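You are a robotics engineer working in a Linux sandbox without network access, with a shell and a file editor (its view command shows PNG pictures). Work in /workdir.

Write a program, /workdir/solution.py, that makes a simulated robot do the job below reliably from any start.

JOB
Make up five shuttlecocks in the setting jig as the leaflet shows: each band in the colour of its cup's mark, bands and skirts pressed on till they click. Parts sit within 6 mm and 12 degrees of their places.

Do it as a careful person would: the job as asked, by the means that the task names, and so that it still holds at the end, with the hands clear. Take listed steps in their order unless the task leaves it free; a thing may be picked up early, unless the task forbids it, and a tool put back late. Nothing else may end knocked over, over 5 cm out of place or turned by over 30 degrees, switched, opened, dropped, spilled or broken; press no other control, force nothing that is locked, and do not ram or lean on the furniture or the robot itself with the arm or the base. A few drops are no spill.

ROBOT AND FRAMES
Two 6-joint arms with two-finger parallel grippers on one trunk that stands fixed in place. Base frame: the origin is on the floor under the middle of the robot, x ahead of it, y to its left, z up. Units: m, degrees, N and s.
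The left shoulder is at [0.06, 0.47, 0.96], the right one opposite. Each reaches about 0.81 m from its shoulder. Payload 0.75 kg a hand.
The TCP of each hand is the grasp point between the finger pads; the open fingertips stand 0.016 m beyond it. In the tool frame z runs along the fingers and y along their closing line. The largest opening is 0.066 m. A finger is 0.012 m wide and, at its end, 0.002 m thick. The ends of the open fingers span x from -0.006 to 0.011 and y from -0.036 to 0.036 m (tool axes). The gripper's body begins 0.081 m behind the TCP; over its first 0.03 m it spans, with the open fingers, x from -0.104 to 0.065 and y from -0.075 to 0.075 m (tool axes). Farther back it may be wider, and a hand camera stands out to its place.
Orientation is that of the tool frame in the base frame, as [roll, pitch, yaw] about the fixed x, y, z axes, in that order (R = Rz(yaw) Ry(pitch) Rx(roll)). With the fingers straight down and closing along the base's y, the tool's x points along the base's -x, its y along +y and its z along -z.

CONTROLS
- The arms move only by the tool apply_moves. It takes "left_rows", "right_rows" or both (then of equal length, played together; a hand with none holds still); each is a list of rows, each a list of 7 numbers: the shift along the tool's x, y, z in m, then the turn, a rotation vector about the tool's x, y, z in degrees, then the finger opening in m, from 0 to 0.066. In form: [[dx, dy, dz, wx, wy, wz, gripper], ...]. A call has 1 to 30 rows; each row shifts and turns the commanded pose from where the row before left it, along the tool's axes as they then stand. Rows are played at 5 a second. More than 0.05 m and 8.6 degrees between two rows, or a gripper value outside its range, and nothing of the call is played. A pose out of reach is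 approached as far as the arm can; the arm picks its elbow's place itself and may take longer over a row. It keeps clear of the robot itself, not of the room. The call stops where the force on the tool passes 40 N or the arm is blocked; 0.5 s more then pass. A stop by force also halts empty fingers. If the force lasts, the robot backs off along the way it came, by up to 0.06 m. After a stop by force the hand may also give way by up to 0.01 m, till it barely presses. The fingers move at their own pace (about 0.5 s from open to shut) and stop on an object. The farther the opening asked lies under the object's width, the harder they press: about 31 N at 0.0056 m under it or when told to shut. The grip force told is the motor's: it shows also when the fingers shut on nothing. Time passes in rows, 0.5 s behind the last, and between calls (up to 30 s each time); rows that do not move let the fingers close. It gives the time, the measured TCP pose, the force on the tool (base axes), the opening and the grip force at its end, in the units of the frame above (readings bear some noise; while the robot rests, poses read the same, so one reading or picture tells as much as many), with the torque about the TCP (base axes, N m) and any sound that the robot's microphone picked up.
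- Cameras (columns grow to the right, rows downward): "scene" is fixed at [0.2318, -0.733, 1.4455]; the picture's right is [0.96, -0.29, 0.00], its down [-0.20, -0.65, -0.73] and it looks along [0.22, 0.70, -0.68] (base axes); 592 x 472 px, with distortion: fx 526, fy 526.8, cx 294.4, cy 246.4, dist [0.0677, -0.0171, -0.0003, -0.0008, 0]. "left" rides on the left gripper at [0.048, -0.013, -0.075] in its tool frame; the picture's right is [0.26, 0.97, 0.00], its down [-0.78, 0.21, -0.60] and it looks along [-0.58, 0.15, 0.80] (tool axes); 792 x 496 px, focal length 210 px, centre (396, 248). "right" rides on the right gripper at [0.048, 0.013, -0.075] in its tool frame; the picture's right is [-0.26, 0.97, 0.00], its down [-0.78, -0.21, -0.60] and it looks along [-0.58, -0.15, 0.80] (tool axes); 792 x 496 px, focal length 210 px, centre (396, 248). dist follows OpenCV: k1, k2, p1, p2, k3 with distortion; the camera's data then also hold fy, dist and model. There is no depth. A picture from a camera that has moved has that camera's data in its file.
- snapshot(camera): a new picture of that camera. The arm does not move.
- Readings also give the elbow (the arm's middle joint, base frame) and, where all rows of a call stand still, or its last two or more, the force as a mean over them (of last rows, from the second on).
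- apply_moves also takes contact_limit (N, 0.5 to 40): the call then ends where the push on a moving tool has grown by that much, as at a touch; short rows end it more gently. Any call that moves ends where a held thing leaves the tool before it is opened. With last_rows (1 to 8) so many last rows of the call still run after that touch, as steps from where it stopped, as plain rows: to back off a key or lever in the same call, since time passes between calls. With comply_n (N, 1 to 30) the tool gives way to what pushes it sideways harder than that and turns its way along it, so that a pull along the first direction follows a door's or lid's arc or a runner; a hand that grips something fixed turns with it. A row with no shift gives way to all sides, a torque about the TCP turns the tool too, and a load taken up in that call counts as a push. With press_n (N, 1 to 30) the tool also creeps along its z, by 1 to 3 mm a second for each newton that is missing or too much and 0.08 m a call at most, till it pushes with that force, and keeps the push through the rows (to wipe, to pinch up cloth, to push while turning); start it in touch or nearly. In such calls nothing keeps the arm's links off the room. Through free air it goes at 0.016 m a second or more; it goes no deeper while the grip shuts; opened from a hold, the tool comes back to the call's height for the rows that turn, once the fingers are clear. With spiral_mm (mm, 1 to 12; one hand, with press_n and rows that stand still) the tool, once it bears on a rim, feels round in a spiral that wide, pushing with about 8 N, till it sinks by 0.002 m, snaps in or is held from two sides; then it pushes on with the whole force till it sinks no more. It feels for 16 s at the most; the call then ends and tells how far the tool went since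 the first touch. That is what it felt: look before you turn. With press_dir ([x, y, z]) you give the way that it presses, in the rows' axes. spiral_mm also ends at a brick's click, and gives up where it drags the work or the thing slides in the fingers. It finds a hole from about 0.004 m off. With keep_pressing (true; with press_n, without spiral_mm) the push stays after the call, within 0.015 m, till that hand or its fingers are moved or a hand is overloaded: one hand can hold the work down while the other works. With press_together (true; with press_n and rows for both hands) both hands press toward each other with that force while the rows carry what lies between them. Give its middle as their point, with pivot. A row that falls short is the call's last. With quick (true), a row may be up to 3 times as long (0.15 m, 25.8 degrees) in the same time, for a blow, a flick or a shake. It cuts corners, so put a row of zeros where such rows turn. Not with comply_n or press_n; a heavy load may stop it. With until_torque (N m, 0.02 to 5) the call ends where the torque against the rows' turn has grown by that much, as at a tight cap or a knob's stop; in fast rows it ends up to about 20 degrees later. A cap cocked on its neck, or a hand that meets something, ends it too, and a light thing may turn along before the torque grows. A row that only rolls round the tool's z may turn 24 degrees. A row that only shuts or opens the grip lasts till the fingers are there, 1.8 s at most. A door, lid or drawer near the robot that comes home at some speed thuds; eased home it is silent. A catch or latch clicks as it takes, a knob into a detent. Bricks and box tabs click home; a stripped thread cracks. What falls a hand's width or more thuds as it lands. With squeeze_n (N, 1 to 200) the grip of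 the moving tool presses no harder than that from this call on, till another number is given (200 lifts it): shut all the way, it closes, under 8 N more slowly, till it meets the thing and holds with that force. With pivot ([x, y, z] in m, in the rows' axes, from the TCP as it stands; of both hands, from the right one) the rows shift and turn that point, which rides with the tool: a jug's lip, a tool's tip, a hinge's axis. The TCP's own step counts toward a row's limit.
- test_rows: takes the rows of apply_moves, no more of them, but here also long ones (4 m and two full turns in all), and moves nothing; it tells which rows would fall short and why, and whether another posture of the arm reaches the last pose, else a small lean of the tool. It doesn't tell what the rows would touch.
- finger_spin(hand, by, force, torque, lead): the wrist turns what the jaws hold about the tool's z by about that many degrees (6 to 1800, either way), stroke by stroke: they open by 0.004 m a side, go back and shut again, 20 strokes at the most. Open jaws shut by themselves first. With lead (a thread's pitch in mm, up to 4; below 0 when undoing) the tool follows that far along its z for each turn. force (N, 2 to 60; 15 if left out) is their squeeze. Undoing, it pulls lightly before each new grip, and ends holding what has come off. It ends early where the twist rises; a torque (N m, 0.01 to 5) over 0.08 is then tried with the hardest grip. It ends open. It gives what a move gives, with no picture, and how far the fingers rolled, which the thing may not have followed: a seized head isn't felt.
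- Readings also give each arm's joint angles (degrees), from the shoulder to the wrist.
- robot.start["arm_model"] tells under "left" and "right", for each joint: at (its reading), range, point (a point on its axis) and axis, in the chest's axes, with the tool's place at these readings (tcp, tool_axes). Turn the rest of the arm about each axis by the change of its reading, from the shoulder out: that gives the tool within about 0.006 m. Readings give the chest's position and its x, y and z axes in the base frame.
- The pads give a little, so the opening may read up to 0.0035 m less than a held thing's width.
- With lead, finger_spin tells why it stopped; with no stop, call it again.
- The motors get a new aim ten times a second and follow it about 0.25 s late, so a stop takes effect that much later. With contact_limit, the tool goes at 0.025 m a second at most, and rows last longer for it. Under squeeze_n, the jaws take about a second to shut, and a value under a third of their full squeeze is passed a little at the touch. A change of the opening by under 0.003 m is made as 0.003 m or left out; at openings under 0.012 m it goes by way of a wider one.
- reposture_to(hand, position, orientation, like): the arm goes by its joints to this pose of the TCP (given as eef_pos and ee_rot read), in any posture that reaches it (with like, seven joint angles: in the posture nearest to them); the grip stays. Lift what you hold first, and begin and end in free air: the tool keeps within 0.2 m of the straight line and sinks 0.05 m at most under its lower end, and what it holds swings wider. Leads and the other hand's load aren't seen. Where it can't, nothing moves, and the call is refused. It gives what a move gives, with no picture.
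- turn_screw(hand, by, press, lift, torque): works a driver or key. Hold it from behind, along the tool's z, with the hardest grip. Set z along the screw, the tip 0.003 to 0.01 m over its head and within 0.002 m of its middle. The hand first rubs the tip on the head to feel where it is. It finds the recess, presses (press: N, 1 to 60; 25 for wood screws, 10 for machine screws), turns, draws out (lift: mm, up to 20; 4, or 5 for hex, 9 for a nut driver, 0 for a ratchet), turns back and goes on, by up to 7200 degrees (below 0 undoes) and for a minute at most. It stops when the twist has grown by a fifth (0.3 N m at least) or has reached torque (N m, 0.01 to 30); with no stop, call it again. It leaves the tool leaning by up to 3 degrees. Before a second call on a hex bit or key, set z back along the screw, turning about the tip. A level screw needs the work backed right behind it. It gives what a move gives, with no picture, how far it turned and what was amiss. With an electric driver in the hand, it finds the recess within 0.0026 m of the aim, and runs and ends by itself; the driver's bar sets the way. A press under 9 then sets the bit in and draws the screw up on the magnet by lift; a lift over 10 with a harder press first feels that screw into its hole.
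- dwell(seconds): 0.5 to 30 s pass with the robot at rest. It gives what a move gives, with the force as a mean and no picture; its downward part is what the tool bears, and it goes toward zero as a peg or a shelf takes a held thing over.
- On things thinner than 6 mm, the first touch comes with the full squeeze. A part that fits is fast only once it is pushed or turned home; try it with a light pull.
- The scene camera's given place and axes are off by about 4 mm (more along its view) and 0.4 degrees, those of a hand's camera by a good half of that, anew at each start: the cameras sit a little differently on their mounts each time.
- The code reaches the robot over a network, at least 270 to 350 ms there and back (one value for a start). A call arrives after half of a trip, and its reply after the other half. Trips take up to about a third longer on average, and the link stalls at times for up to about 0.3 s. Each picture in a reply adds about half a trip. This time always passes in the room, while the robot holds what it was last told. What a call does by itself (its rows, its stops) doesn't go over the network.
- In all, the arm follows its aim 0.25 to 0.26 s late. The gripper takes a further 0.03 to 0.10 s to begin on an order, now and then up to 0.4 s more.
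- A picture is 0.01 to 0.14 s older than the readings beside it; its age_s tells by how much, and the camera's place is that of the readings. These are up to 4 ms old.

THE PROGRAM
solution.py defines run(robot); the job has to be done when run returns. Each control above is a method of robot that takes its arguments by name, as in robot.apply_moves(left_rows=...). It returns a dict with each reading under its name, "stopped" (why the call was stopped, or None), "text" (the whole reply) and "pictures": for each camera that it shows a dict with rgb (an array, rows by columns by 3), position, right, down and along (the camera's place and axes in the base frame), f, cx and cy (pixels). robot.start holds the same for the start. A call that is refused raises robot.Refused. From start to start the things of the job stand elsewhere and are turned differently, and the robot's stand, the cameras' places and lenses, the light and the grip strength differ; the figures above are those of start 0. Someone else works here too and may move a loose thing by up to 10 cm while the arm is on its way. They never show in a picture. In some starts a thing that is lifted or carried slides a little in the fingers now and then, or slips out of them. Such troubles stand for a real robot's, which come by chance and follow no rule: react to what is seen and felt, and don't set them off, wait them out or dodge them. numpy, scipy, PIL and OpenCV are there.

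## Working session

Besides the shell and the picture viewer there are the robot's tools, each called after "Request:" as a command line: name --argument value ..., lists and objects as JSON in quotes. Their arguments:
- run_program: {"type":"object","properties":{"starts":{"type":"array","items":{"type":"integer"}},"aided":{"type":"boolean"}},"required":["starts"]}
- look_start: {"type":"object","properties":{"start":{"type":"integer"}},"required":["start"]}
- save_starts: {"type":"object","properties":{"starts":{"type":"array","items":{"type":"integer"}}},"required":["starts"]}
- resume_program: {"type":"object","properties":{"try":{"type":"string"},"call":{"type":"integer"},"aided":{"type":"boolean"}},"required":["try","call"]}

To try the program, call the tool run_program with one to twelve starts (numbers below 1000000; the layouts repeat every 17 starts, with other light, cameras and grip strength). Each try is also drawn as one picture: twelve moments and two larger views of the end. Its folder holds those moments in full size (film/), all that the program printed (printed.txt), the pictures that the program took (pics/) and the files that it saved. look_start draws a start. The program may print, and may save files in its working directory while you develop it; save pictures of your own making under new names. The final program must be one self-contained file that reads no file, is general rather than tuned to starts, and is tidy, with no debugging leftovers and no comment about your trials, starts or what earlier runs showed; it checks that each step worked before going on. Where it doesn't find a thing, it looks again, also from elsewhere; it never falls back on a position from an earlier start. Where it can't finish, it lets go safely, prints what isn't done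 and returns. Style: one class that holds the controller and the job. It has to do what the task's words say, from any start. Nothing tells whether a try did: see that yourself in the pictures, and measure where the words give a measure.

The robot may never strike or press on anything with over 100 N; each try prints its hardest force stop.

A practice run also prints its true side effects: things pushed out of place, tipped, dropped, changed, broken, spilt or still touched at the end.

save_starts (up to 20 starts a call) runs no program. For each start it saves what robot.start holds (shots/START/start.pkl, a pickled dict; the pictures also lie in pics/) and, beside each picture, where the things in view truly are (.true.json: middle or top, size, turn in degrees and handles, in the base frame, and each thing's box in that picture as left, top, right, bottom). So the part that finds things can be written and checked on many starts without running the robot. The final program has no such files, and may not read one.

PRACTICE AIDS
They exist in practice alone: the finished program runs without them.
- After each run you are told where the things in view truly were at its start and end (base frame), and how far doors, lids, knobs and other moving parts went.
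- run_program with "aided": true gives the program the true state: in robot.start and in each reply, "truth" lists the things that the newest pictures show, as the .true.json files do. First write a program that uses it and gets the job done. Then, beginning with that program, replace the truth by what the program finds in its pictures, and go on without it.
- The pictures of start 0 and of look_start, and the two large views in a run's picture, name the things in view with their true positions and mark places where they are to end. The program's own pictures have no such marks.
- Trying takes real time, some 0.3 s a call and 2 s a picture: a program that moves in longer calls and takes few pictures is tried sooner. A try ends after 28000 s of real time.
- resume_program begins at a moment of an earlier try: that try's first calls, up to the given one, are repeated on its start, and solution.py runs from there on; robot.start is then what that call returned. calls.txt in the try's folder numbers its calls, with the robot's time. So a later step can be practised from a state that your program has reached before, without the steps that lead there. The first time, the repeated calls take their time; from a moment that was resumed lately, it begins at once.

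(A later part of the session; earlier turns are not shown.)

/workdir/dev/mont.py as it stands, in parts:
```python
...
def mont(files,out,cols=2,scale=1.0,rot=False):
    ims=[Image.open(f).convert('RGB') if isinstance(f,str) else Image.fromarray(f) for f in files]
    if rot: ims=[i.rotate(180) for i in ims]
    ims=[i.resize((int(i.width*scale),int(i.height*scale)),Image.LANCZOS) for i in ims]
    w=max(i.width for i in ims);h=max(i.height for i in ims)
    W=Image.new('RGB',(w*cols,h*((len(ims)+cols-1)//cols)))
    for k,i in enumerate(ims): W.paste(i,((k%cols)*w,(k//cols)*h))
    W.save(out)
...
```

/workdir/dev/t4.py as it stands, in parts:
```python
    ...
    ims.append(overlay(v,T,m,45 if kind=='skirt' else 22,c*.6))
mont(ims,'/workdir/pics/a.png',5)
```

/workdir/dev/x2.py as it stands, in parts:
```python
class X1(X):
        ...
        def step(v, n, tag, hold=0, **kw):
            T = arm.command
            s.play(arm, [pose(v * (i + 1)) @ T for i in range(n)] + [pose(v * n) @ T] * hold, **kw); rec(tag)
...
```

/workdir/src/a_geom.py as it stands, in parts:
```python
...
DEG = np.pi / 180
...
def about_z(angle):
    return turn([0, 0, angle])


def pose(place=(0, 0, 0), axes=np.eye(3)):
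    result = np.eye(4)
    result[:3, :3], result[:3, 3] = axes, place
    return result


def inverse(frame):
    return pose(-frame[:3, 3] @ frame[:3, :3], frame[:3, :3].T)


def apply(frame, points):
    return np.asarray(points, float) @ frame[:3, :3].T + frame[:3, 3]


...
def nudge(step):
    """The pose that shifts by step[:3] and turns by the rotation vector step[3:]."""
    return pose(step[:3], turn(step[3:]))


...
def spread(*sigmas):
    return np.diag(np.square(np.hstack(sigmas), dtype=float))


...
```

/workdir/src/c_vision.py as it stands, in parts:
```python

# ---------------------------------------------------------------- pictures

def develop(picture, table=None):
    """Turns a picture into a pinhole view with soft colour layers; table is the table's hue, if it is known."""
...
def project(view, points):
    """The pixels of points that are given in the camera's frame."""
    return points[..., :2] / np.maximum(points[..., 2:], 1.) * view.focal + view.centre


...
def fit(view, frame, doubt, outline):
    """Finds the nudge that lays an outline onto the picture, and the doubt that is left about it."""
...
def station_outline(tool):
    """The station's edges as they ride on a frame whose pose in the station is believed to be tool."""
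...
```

```bash
cd /workdir/dev && python - <<'E'
from lib import *
ims=[]
for n in range(17):
    s=pickle.load(open(f'/workdir/shots/{n}/start.pkl','rb'))
    a=np.ascontiguousarray(s['pictures']['scene']['rgb']).astype(np.uint8); cv2.putText(a,str(n),(5,25),0,.9,(255,255,0),2); ims.append(a)
mont(ims[:9],'/workdir/pics/a.png',3,1.0); mont(ims[9:],'/workdir/pics/b.png',3,1.0)
E
```

```text
(no output)
```

View /workdir/pics/a.png

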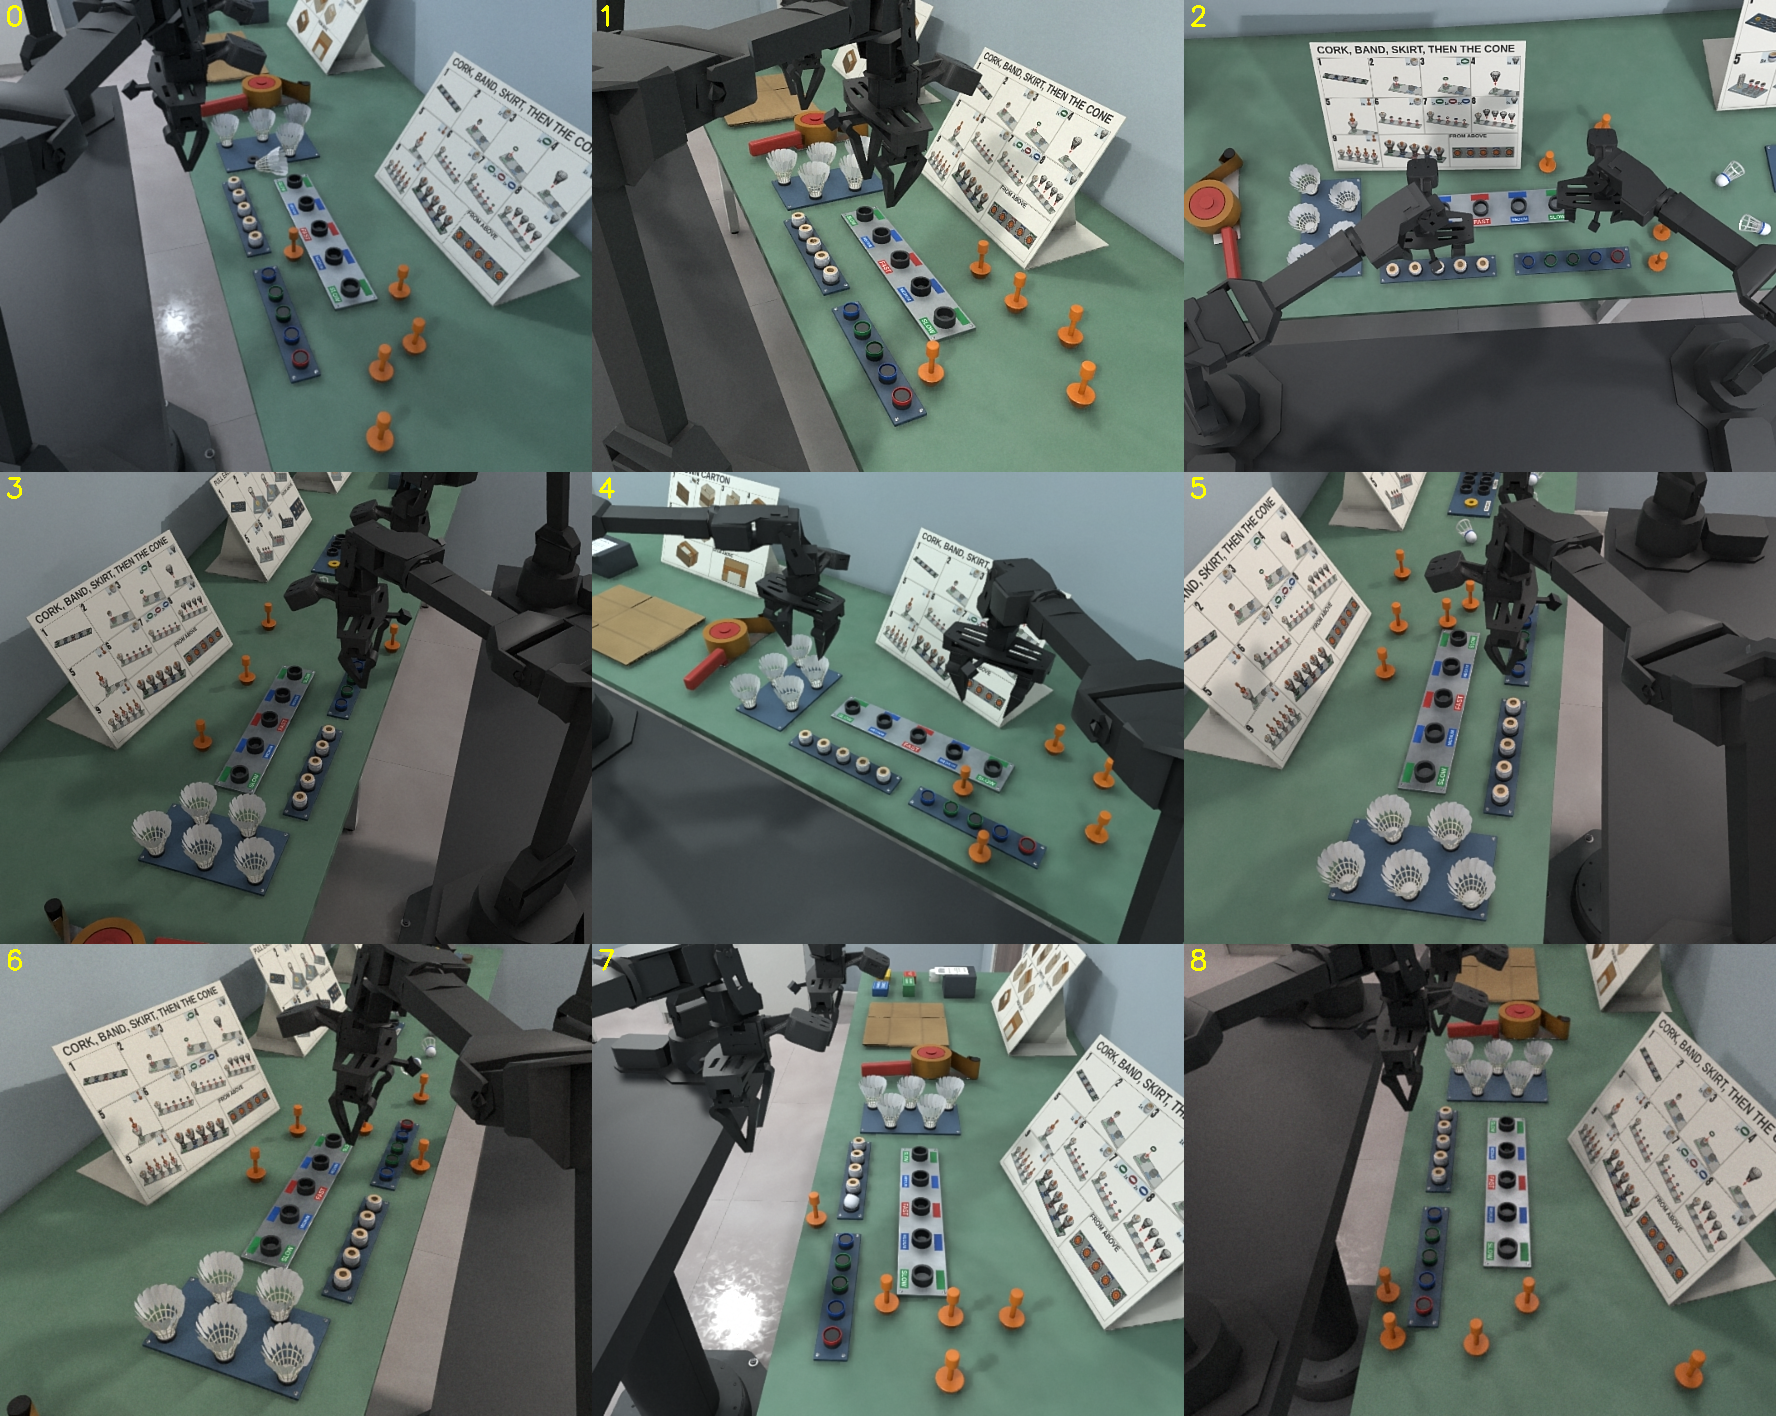

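View /workdir/pics/b.png

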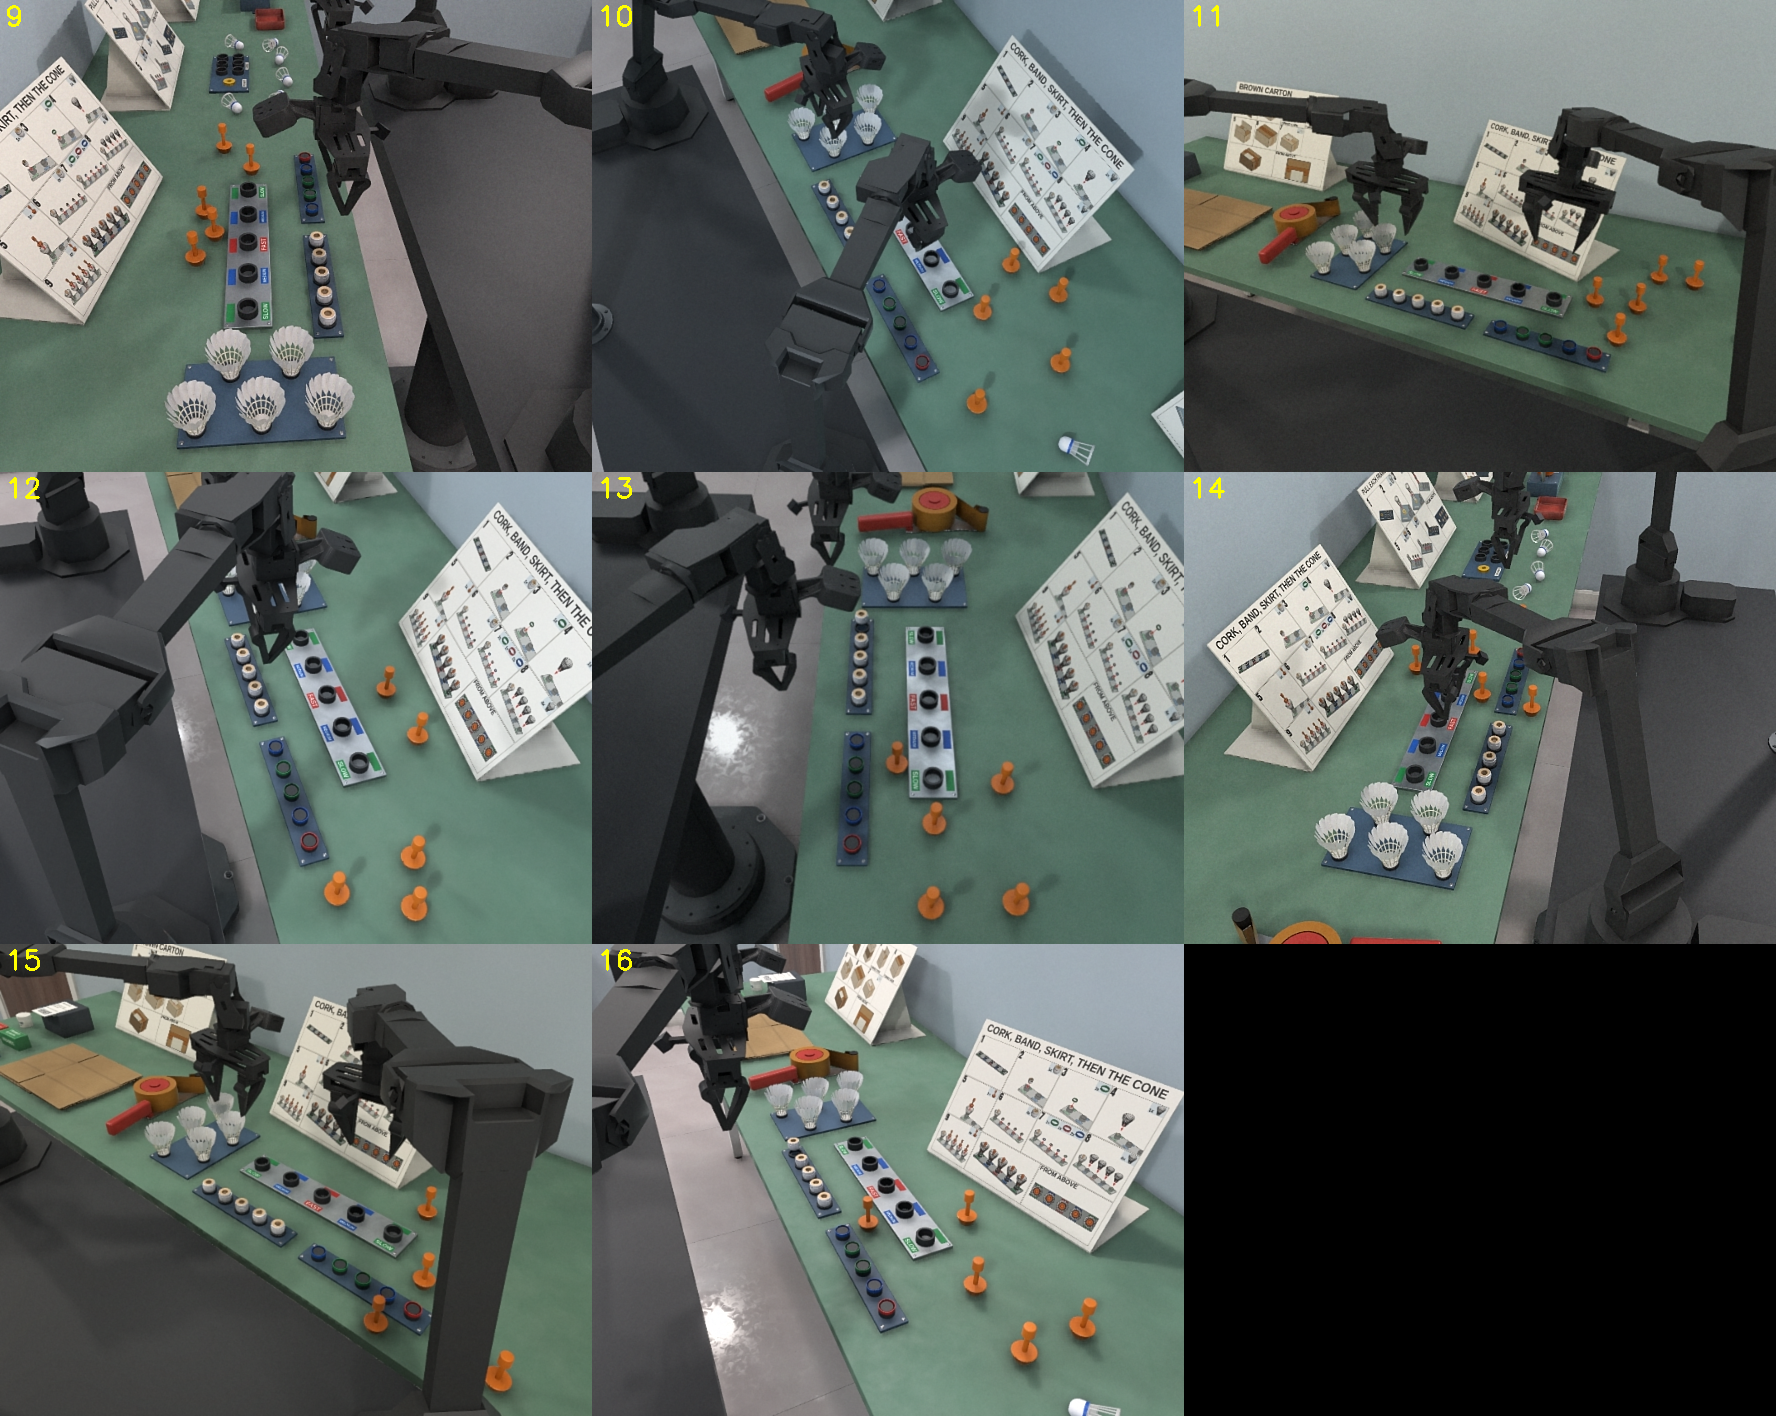

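```bash
cd /workdir/dev && cat >> lib.py <<'E'
ORG={0:(385,0),11:(385,0),3:(435,50),7:(435,50),13:(435,50),16:(435,50),6:(335,-100)}
def origin(n): return np.array([*ORG.get(n%17,(335,-50)),740.])
def scene(n):
    p=pickle.load(open(f'/workdir/shots/{n}/start.pkl','rb'))['pictures']['scene'];v=develop(p)
    v.pose=pose(np.array(p['position'])*1000-origin(n),np.array([p[a] for a in('right','down','along')]).T);v.raw=v.rgb.astype(np.uint8);return v
E
python - <<'E'
from lib import *
ims=[]
X,Y=np.mgrid[620:-160:-2.5,750:-750:-2.5]
for n in (0,2,3,4,5,7,8,9,10,11,13,16):
    v=scene(n); m=fit(v,np.eye(4),spread([4,4,7],[.5*DEG]*3),station_outline(v.pose)); v.pose=v.pose@inverse(nudge(m.step)); print(n,m.hits,round(m.quality,2),m.step[:3],m.step[3:]/DEG)
    P=np.stack([X,Y,0*X],-1);im=cv2.remap(v.raw,project(v,apply(inverse(v.pose),P)).astype(np.float32),None,cv2.INTER_LINEAR)
    im[(X%100==0)&(Y%10==0)|(Y%100==0)&(X%10==0)]=(255,255,0);im[(X==0)|(Y==0)]=(255,0,0);cv2.putText(im,str(n),(5,25),0,.9,(255,255,0),2);ims.append(im)
mont(ims,'/workdir/pics/a.png',3)
s=pickle.load(open('/workdir/shots/0/start.pkl','rb'))
print([(j.get('at'),j['range']) for j in s['arm_model']['left']['joints']] if 'joints' in s['arm_model']['left'] else s['arm_model']['left'])
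E
```

```text
0 152 0.52 [-1.72 -1.28 -8.01] [-0.2   0.12 -0.12]
2 134 0.48 [ 0.29 -0.16 -1.68] [0.38 0.21 0.3 ]
3 161 0.55 [0.14 1.4  3.5 ] [-0.27  0.33  0.14]
4 154 0.56 [-2.53  0.41 -1.52] [ 0.26 -0.06 -0.51]
5 195 0.53 [ 0.82  0.47 -2.17] [ 0.19 -0.15 -0.34]
7 183 0.6 [ 0.58 -4.7  -3.43] [-0.47 -0.24 -0.53]
8 183 0.59 [ 3.65  0.16 -1.77] [-0.09  0.14 -0.17]
9 194 0.58 [ 3.2  -3.82  4.  ] [0.14 0.17 0.22]
10 124 0.45 [-3.05 -0.59 -4.45] [-0.08  0.33  0.28]
11 140 0.58 [-1.85  3.69 -0.61] [ 0.08  0.07 -0.59]
13 205 0.6 [ 0.11 -2.77 -0.52] [-0.19  0.32 -0.07]
16 136 0.49 [-2.87 -4.32  2.19] [ 0.22  0.11 -0.01]
{'at': [50.78, 10.13, 0.0, 83.05, -0.04, 87.84, 50.57], 'range': [[-175.0, 175.0], [-104.0, 70.0], [0.0, 0.0], [2.0, 178.0], [-175.0, 175.0], [-105.0, 126.0], [-175.0, 175.0]], 'point': [[0.06, 0.47, -0.048], [0.06, 0.47, 0.0], [0.06, 0.47, 0.0], [0.1304, 0.3837, 0.2848], [0.2567, 0.229, 0.2737], [0.3198, 0.1516, 0.2682], [0.3187, 0.1531, 0.1634]], 'axis': [[0.0, 0.0, -1.0], [0.7747, 0.6323, 0.0], [0.0, 0.0, 0.0], [0.7747, 0.6323, 0.0], [-0.6313, 0.7735, 0.0556], [0.7748, 0.6323, 0.0008], [0.0107, -0.0143, 0.9998]], 'slides': [False, False, False, False, False, False, False], 'tcp': [0.3178, 0.1545, 0.0685], 'tool_axes': [[-0.9999, 0.0029, 0.0099], [0.003, 0.9999, 0.0142], [-0.0099, 0.0143, -0.9999]]}
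```

View /workdir/pics/a.png

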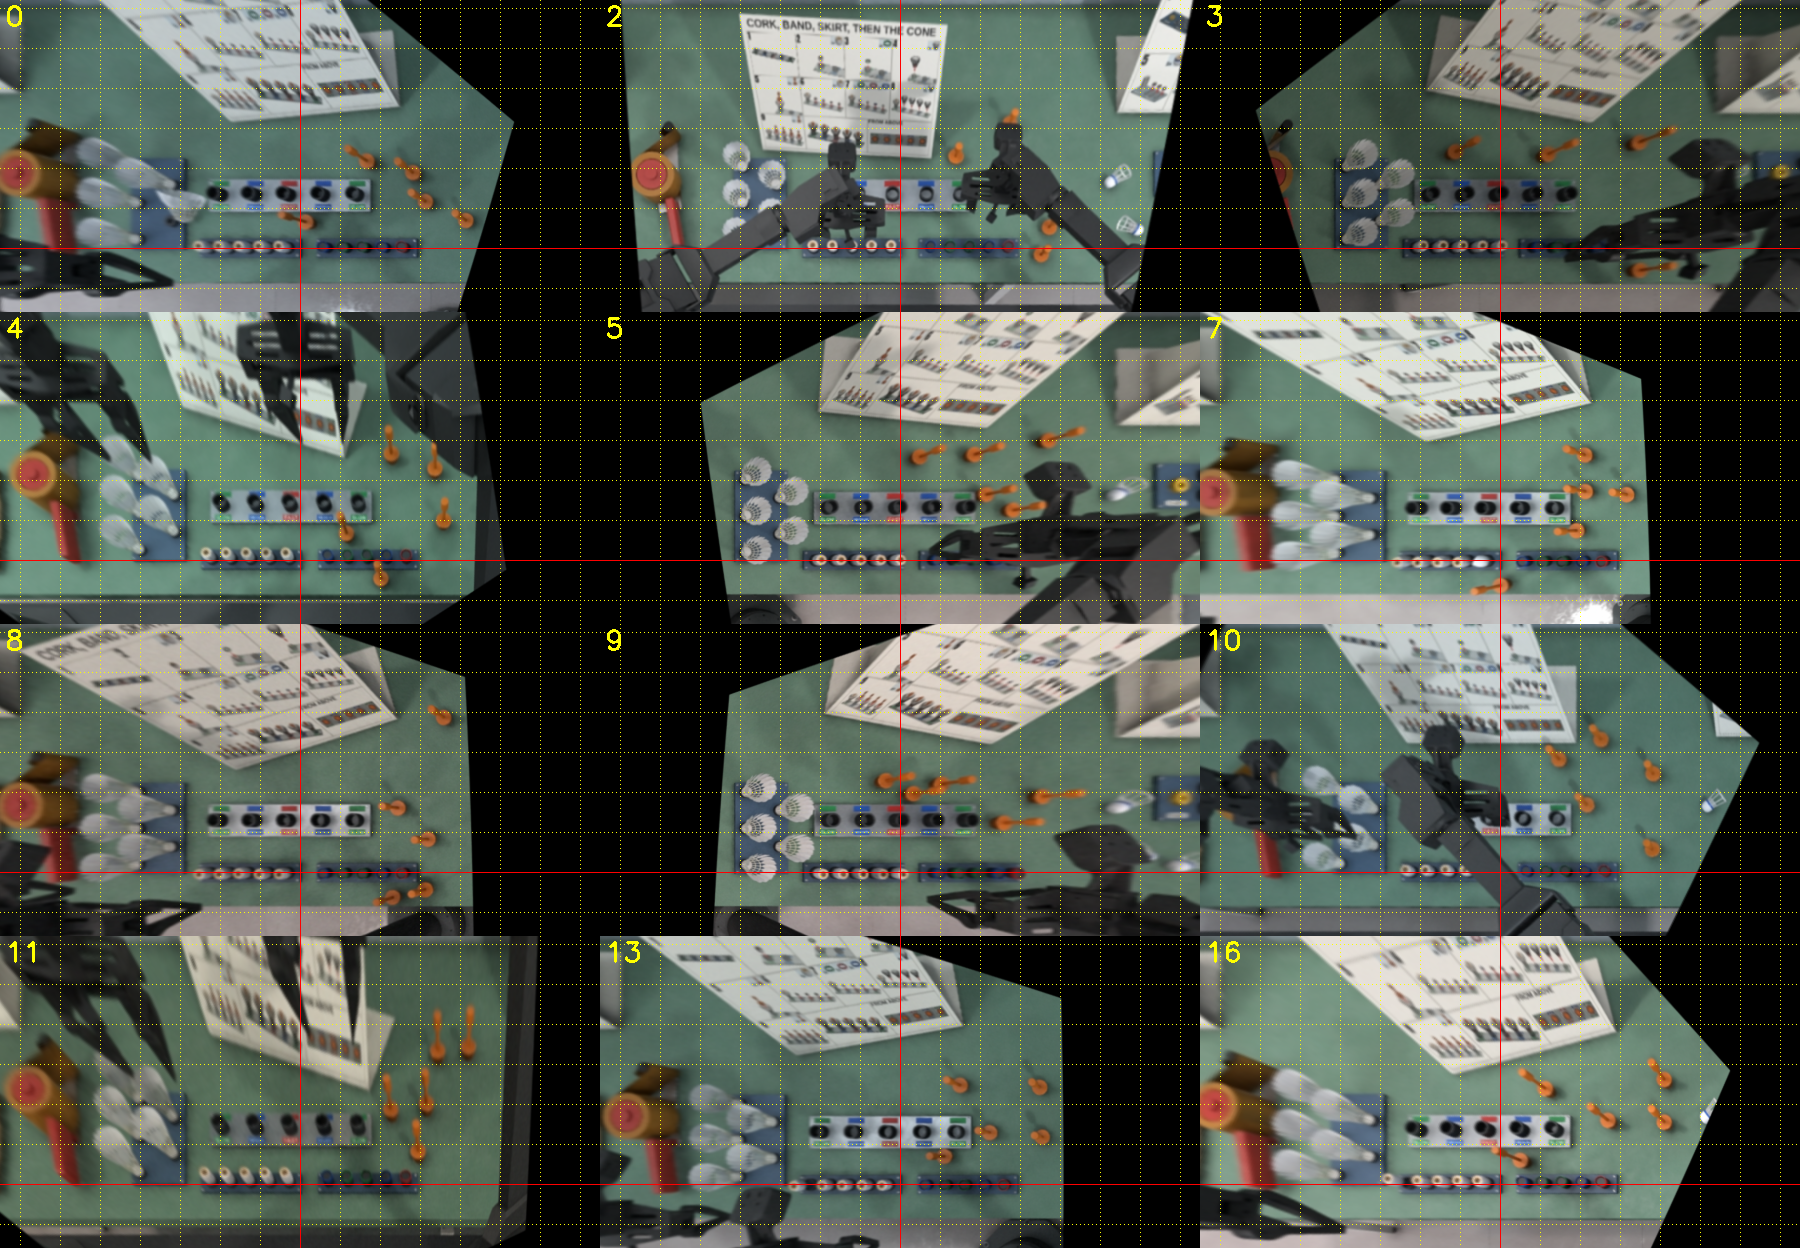

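```bash
cd /workdir/dev && python - <<'E'
from lib import *
from scipy.optimize import least_squares
for n,px in ((2,[(148,170),(337,167),(341,41),(126,42)]),(16,[(337,204),(503,306),(588,150),(394,75)]),(1,[(332,173),(435,266),(533,117),(397,47)]),(6,[(93,260),(261,160),(205,34),(9,108)])):
    v=scene(n);p=pickle.load(open(f'/workdir/shots/{n}/start.pkl','rb'))['pictures']['scene']
    m=fit(v,np.eye(4),spread([4,4,7],[.5*DEG]*3),station_outline(v.pose)); v.pose=v.pose@inverse(nudge(m.step))
    K=np.array([[v.focal[0],0,v.centre[0]],[0,v.focal[1],v.centre[1]],[0,0,1]]);u=cv2.undistortPoints(np.array(px,float)[:,None],K,np.array(p['dist']),P=K)[:,0]
    def r(a):
        x,y,yaw,w,d,h=a;P=apply(pose((x,y,0),about_z(yaw*DEG)),[(0,w,0),(0,-w,0),(d,-w,h),(d,w,h)])
        return (project(v,apply(inverse(v.pose),P))-u).ravel()
    s=least_squares(r,[300,0,0,210,170,240]);print(n,s.x,abs(s.fun).max())
print(np.__version__,cv2.__version__)
E
cat ../runs/013_start1/printed.txt | tail -5; grep -n "heard" ../runs/013_start1/log.txt | head -3; python -c "
import pickle;s=pickle.load(open('/workdir/shots/0/start.pkl','rb'));print(list(s))
import json;print(json.load(open('/workdir/shots/7/pics/000_scene.true.json'))['things'][:7])"
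```

```text
2 [238.2  135.04  -2.88 213.88 167.38 234.84] 0.4780663912360694
16 [339.69 -82.43  14.68 209.87 133.51 259.44] 1.9753107581975655
1 [337.02 124.47   0.66 200.59 143.64 261.64] 1.5772178955563447
6 [410.6  -35.88 -15.31 231.74 128.72 255.22] 2.5516133411913415
2.3.5 4.12.0
calls 298 clock 635.6
178:[154] TEXT ['heard: snap']
235:[200] TEXT ['heard: snap']
315:[264] TEXT ['heard: snap']
['stopped', 'text', 'clock', 'left_eef_pos', 'left_ee_rot', 'left_wrist_force', 'left_moment', 'left_width', 'left_grasp_force', 'left_joint angles', 'left_elbow', 'right_eef_pos', 'right_ee_rot', 'right_wrist_force', 'right_moment', 'right_width', 'right_grasp_force', 'right_joint angles', 'right_elbow', 'chest position', 'chest axes', 'pictures', 'arm_model']
[{'name': 'blank cork', 'centre': [0.435, 0.266, 0.757], 'size': [0.026, 0.026, 0.023], 'yaw': -90.0, 'tilt': 0, 'foot_top_z': [0.746, 0.769], 'box': [261, 193, 273, 206]}, {'name': 'setting cone', 'centre': [0.376, 0.033, 0.775], 'size': [0.037, 0.037, 0.07], 'yaw': -13.0, 'tilt': 0, 'foot_top_z': [0.74, 0.81], 'box': [214, 248, 235, 285]}, {'name': 'blank cork', 'centre': [0.435, 0.218, 0.757], 'size': [0.026, 0.026, 0.023], 'yaw': -90.0, 'tilt': 0, 'foot_top_z': [0.746, 0.769], 'box': [259, 206, 271, 219]}, {'name': 'setting cone', 'centre': [0.598, -0.274, 0.775], 'size': [0.037, 0.037, 0.07], 'yaw': -154.0, 'tilt': 0, 'foot_top_z': [0.74, 0.81], 'box': [343, 405, 372, 451]}, {'name': 'blank cork', 'centre': [0.435, 0.17, 0.757], 'size': [0.026, 0.026, 0.023], 'yaw': -90.0, 'tilt': 0, 'foot_top_z': [0.746, 0.769], 'box': [257, 219, 270, 234]}, {'name': 'setting cone', 'centre': [0.695, -0.171, 0.775], 'size': [0.037, 0.037, 0.07], 'yaw': -97.0, 'tilt': 0, 'foot_top_z': [0.74, 0.81], 'box': [407, 344, 433, 387]}, {'name':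 'blank cork', 'centre': [0.435, 0.122, 0.757], 'size': [0.026, 0.026, 0.023], 'yaw': -90.0, 'tilt': 0, 'foot_top_z': [0.746, 0.769], 'box': [254, 234, 268, 249]}]
```

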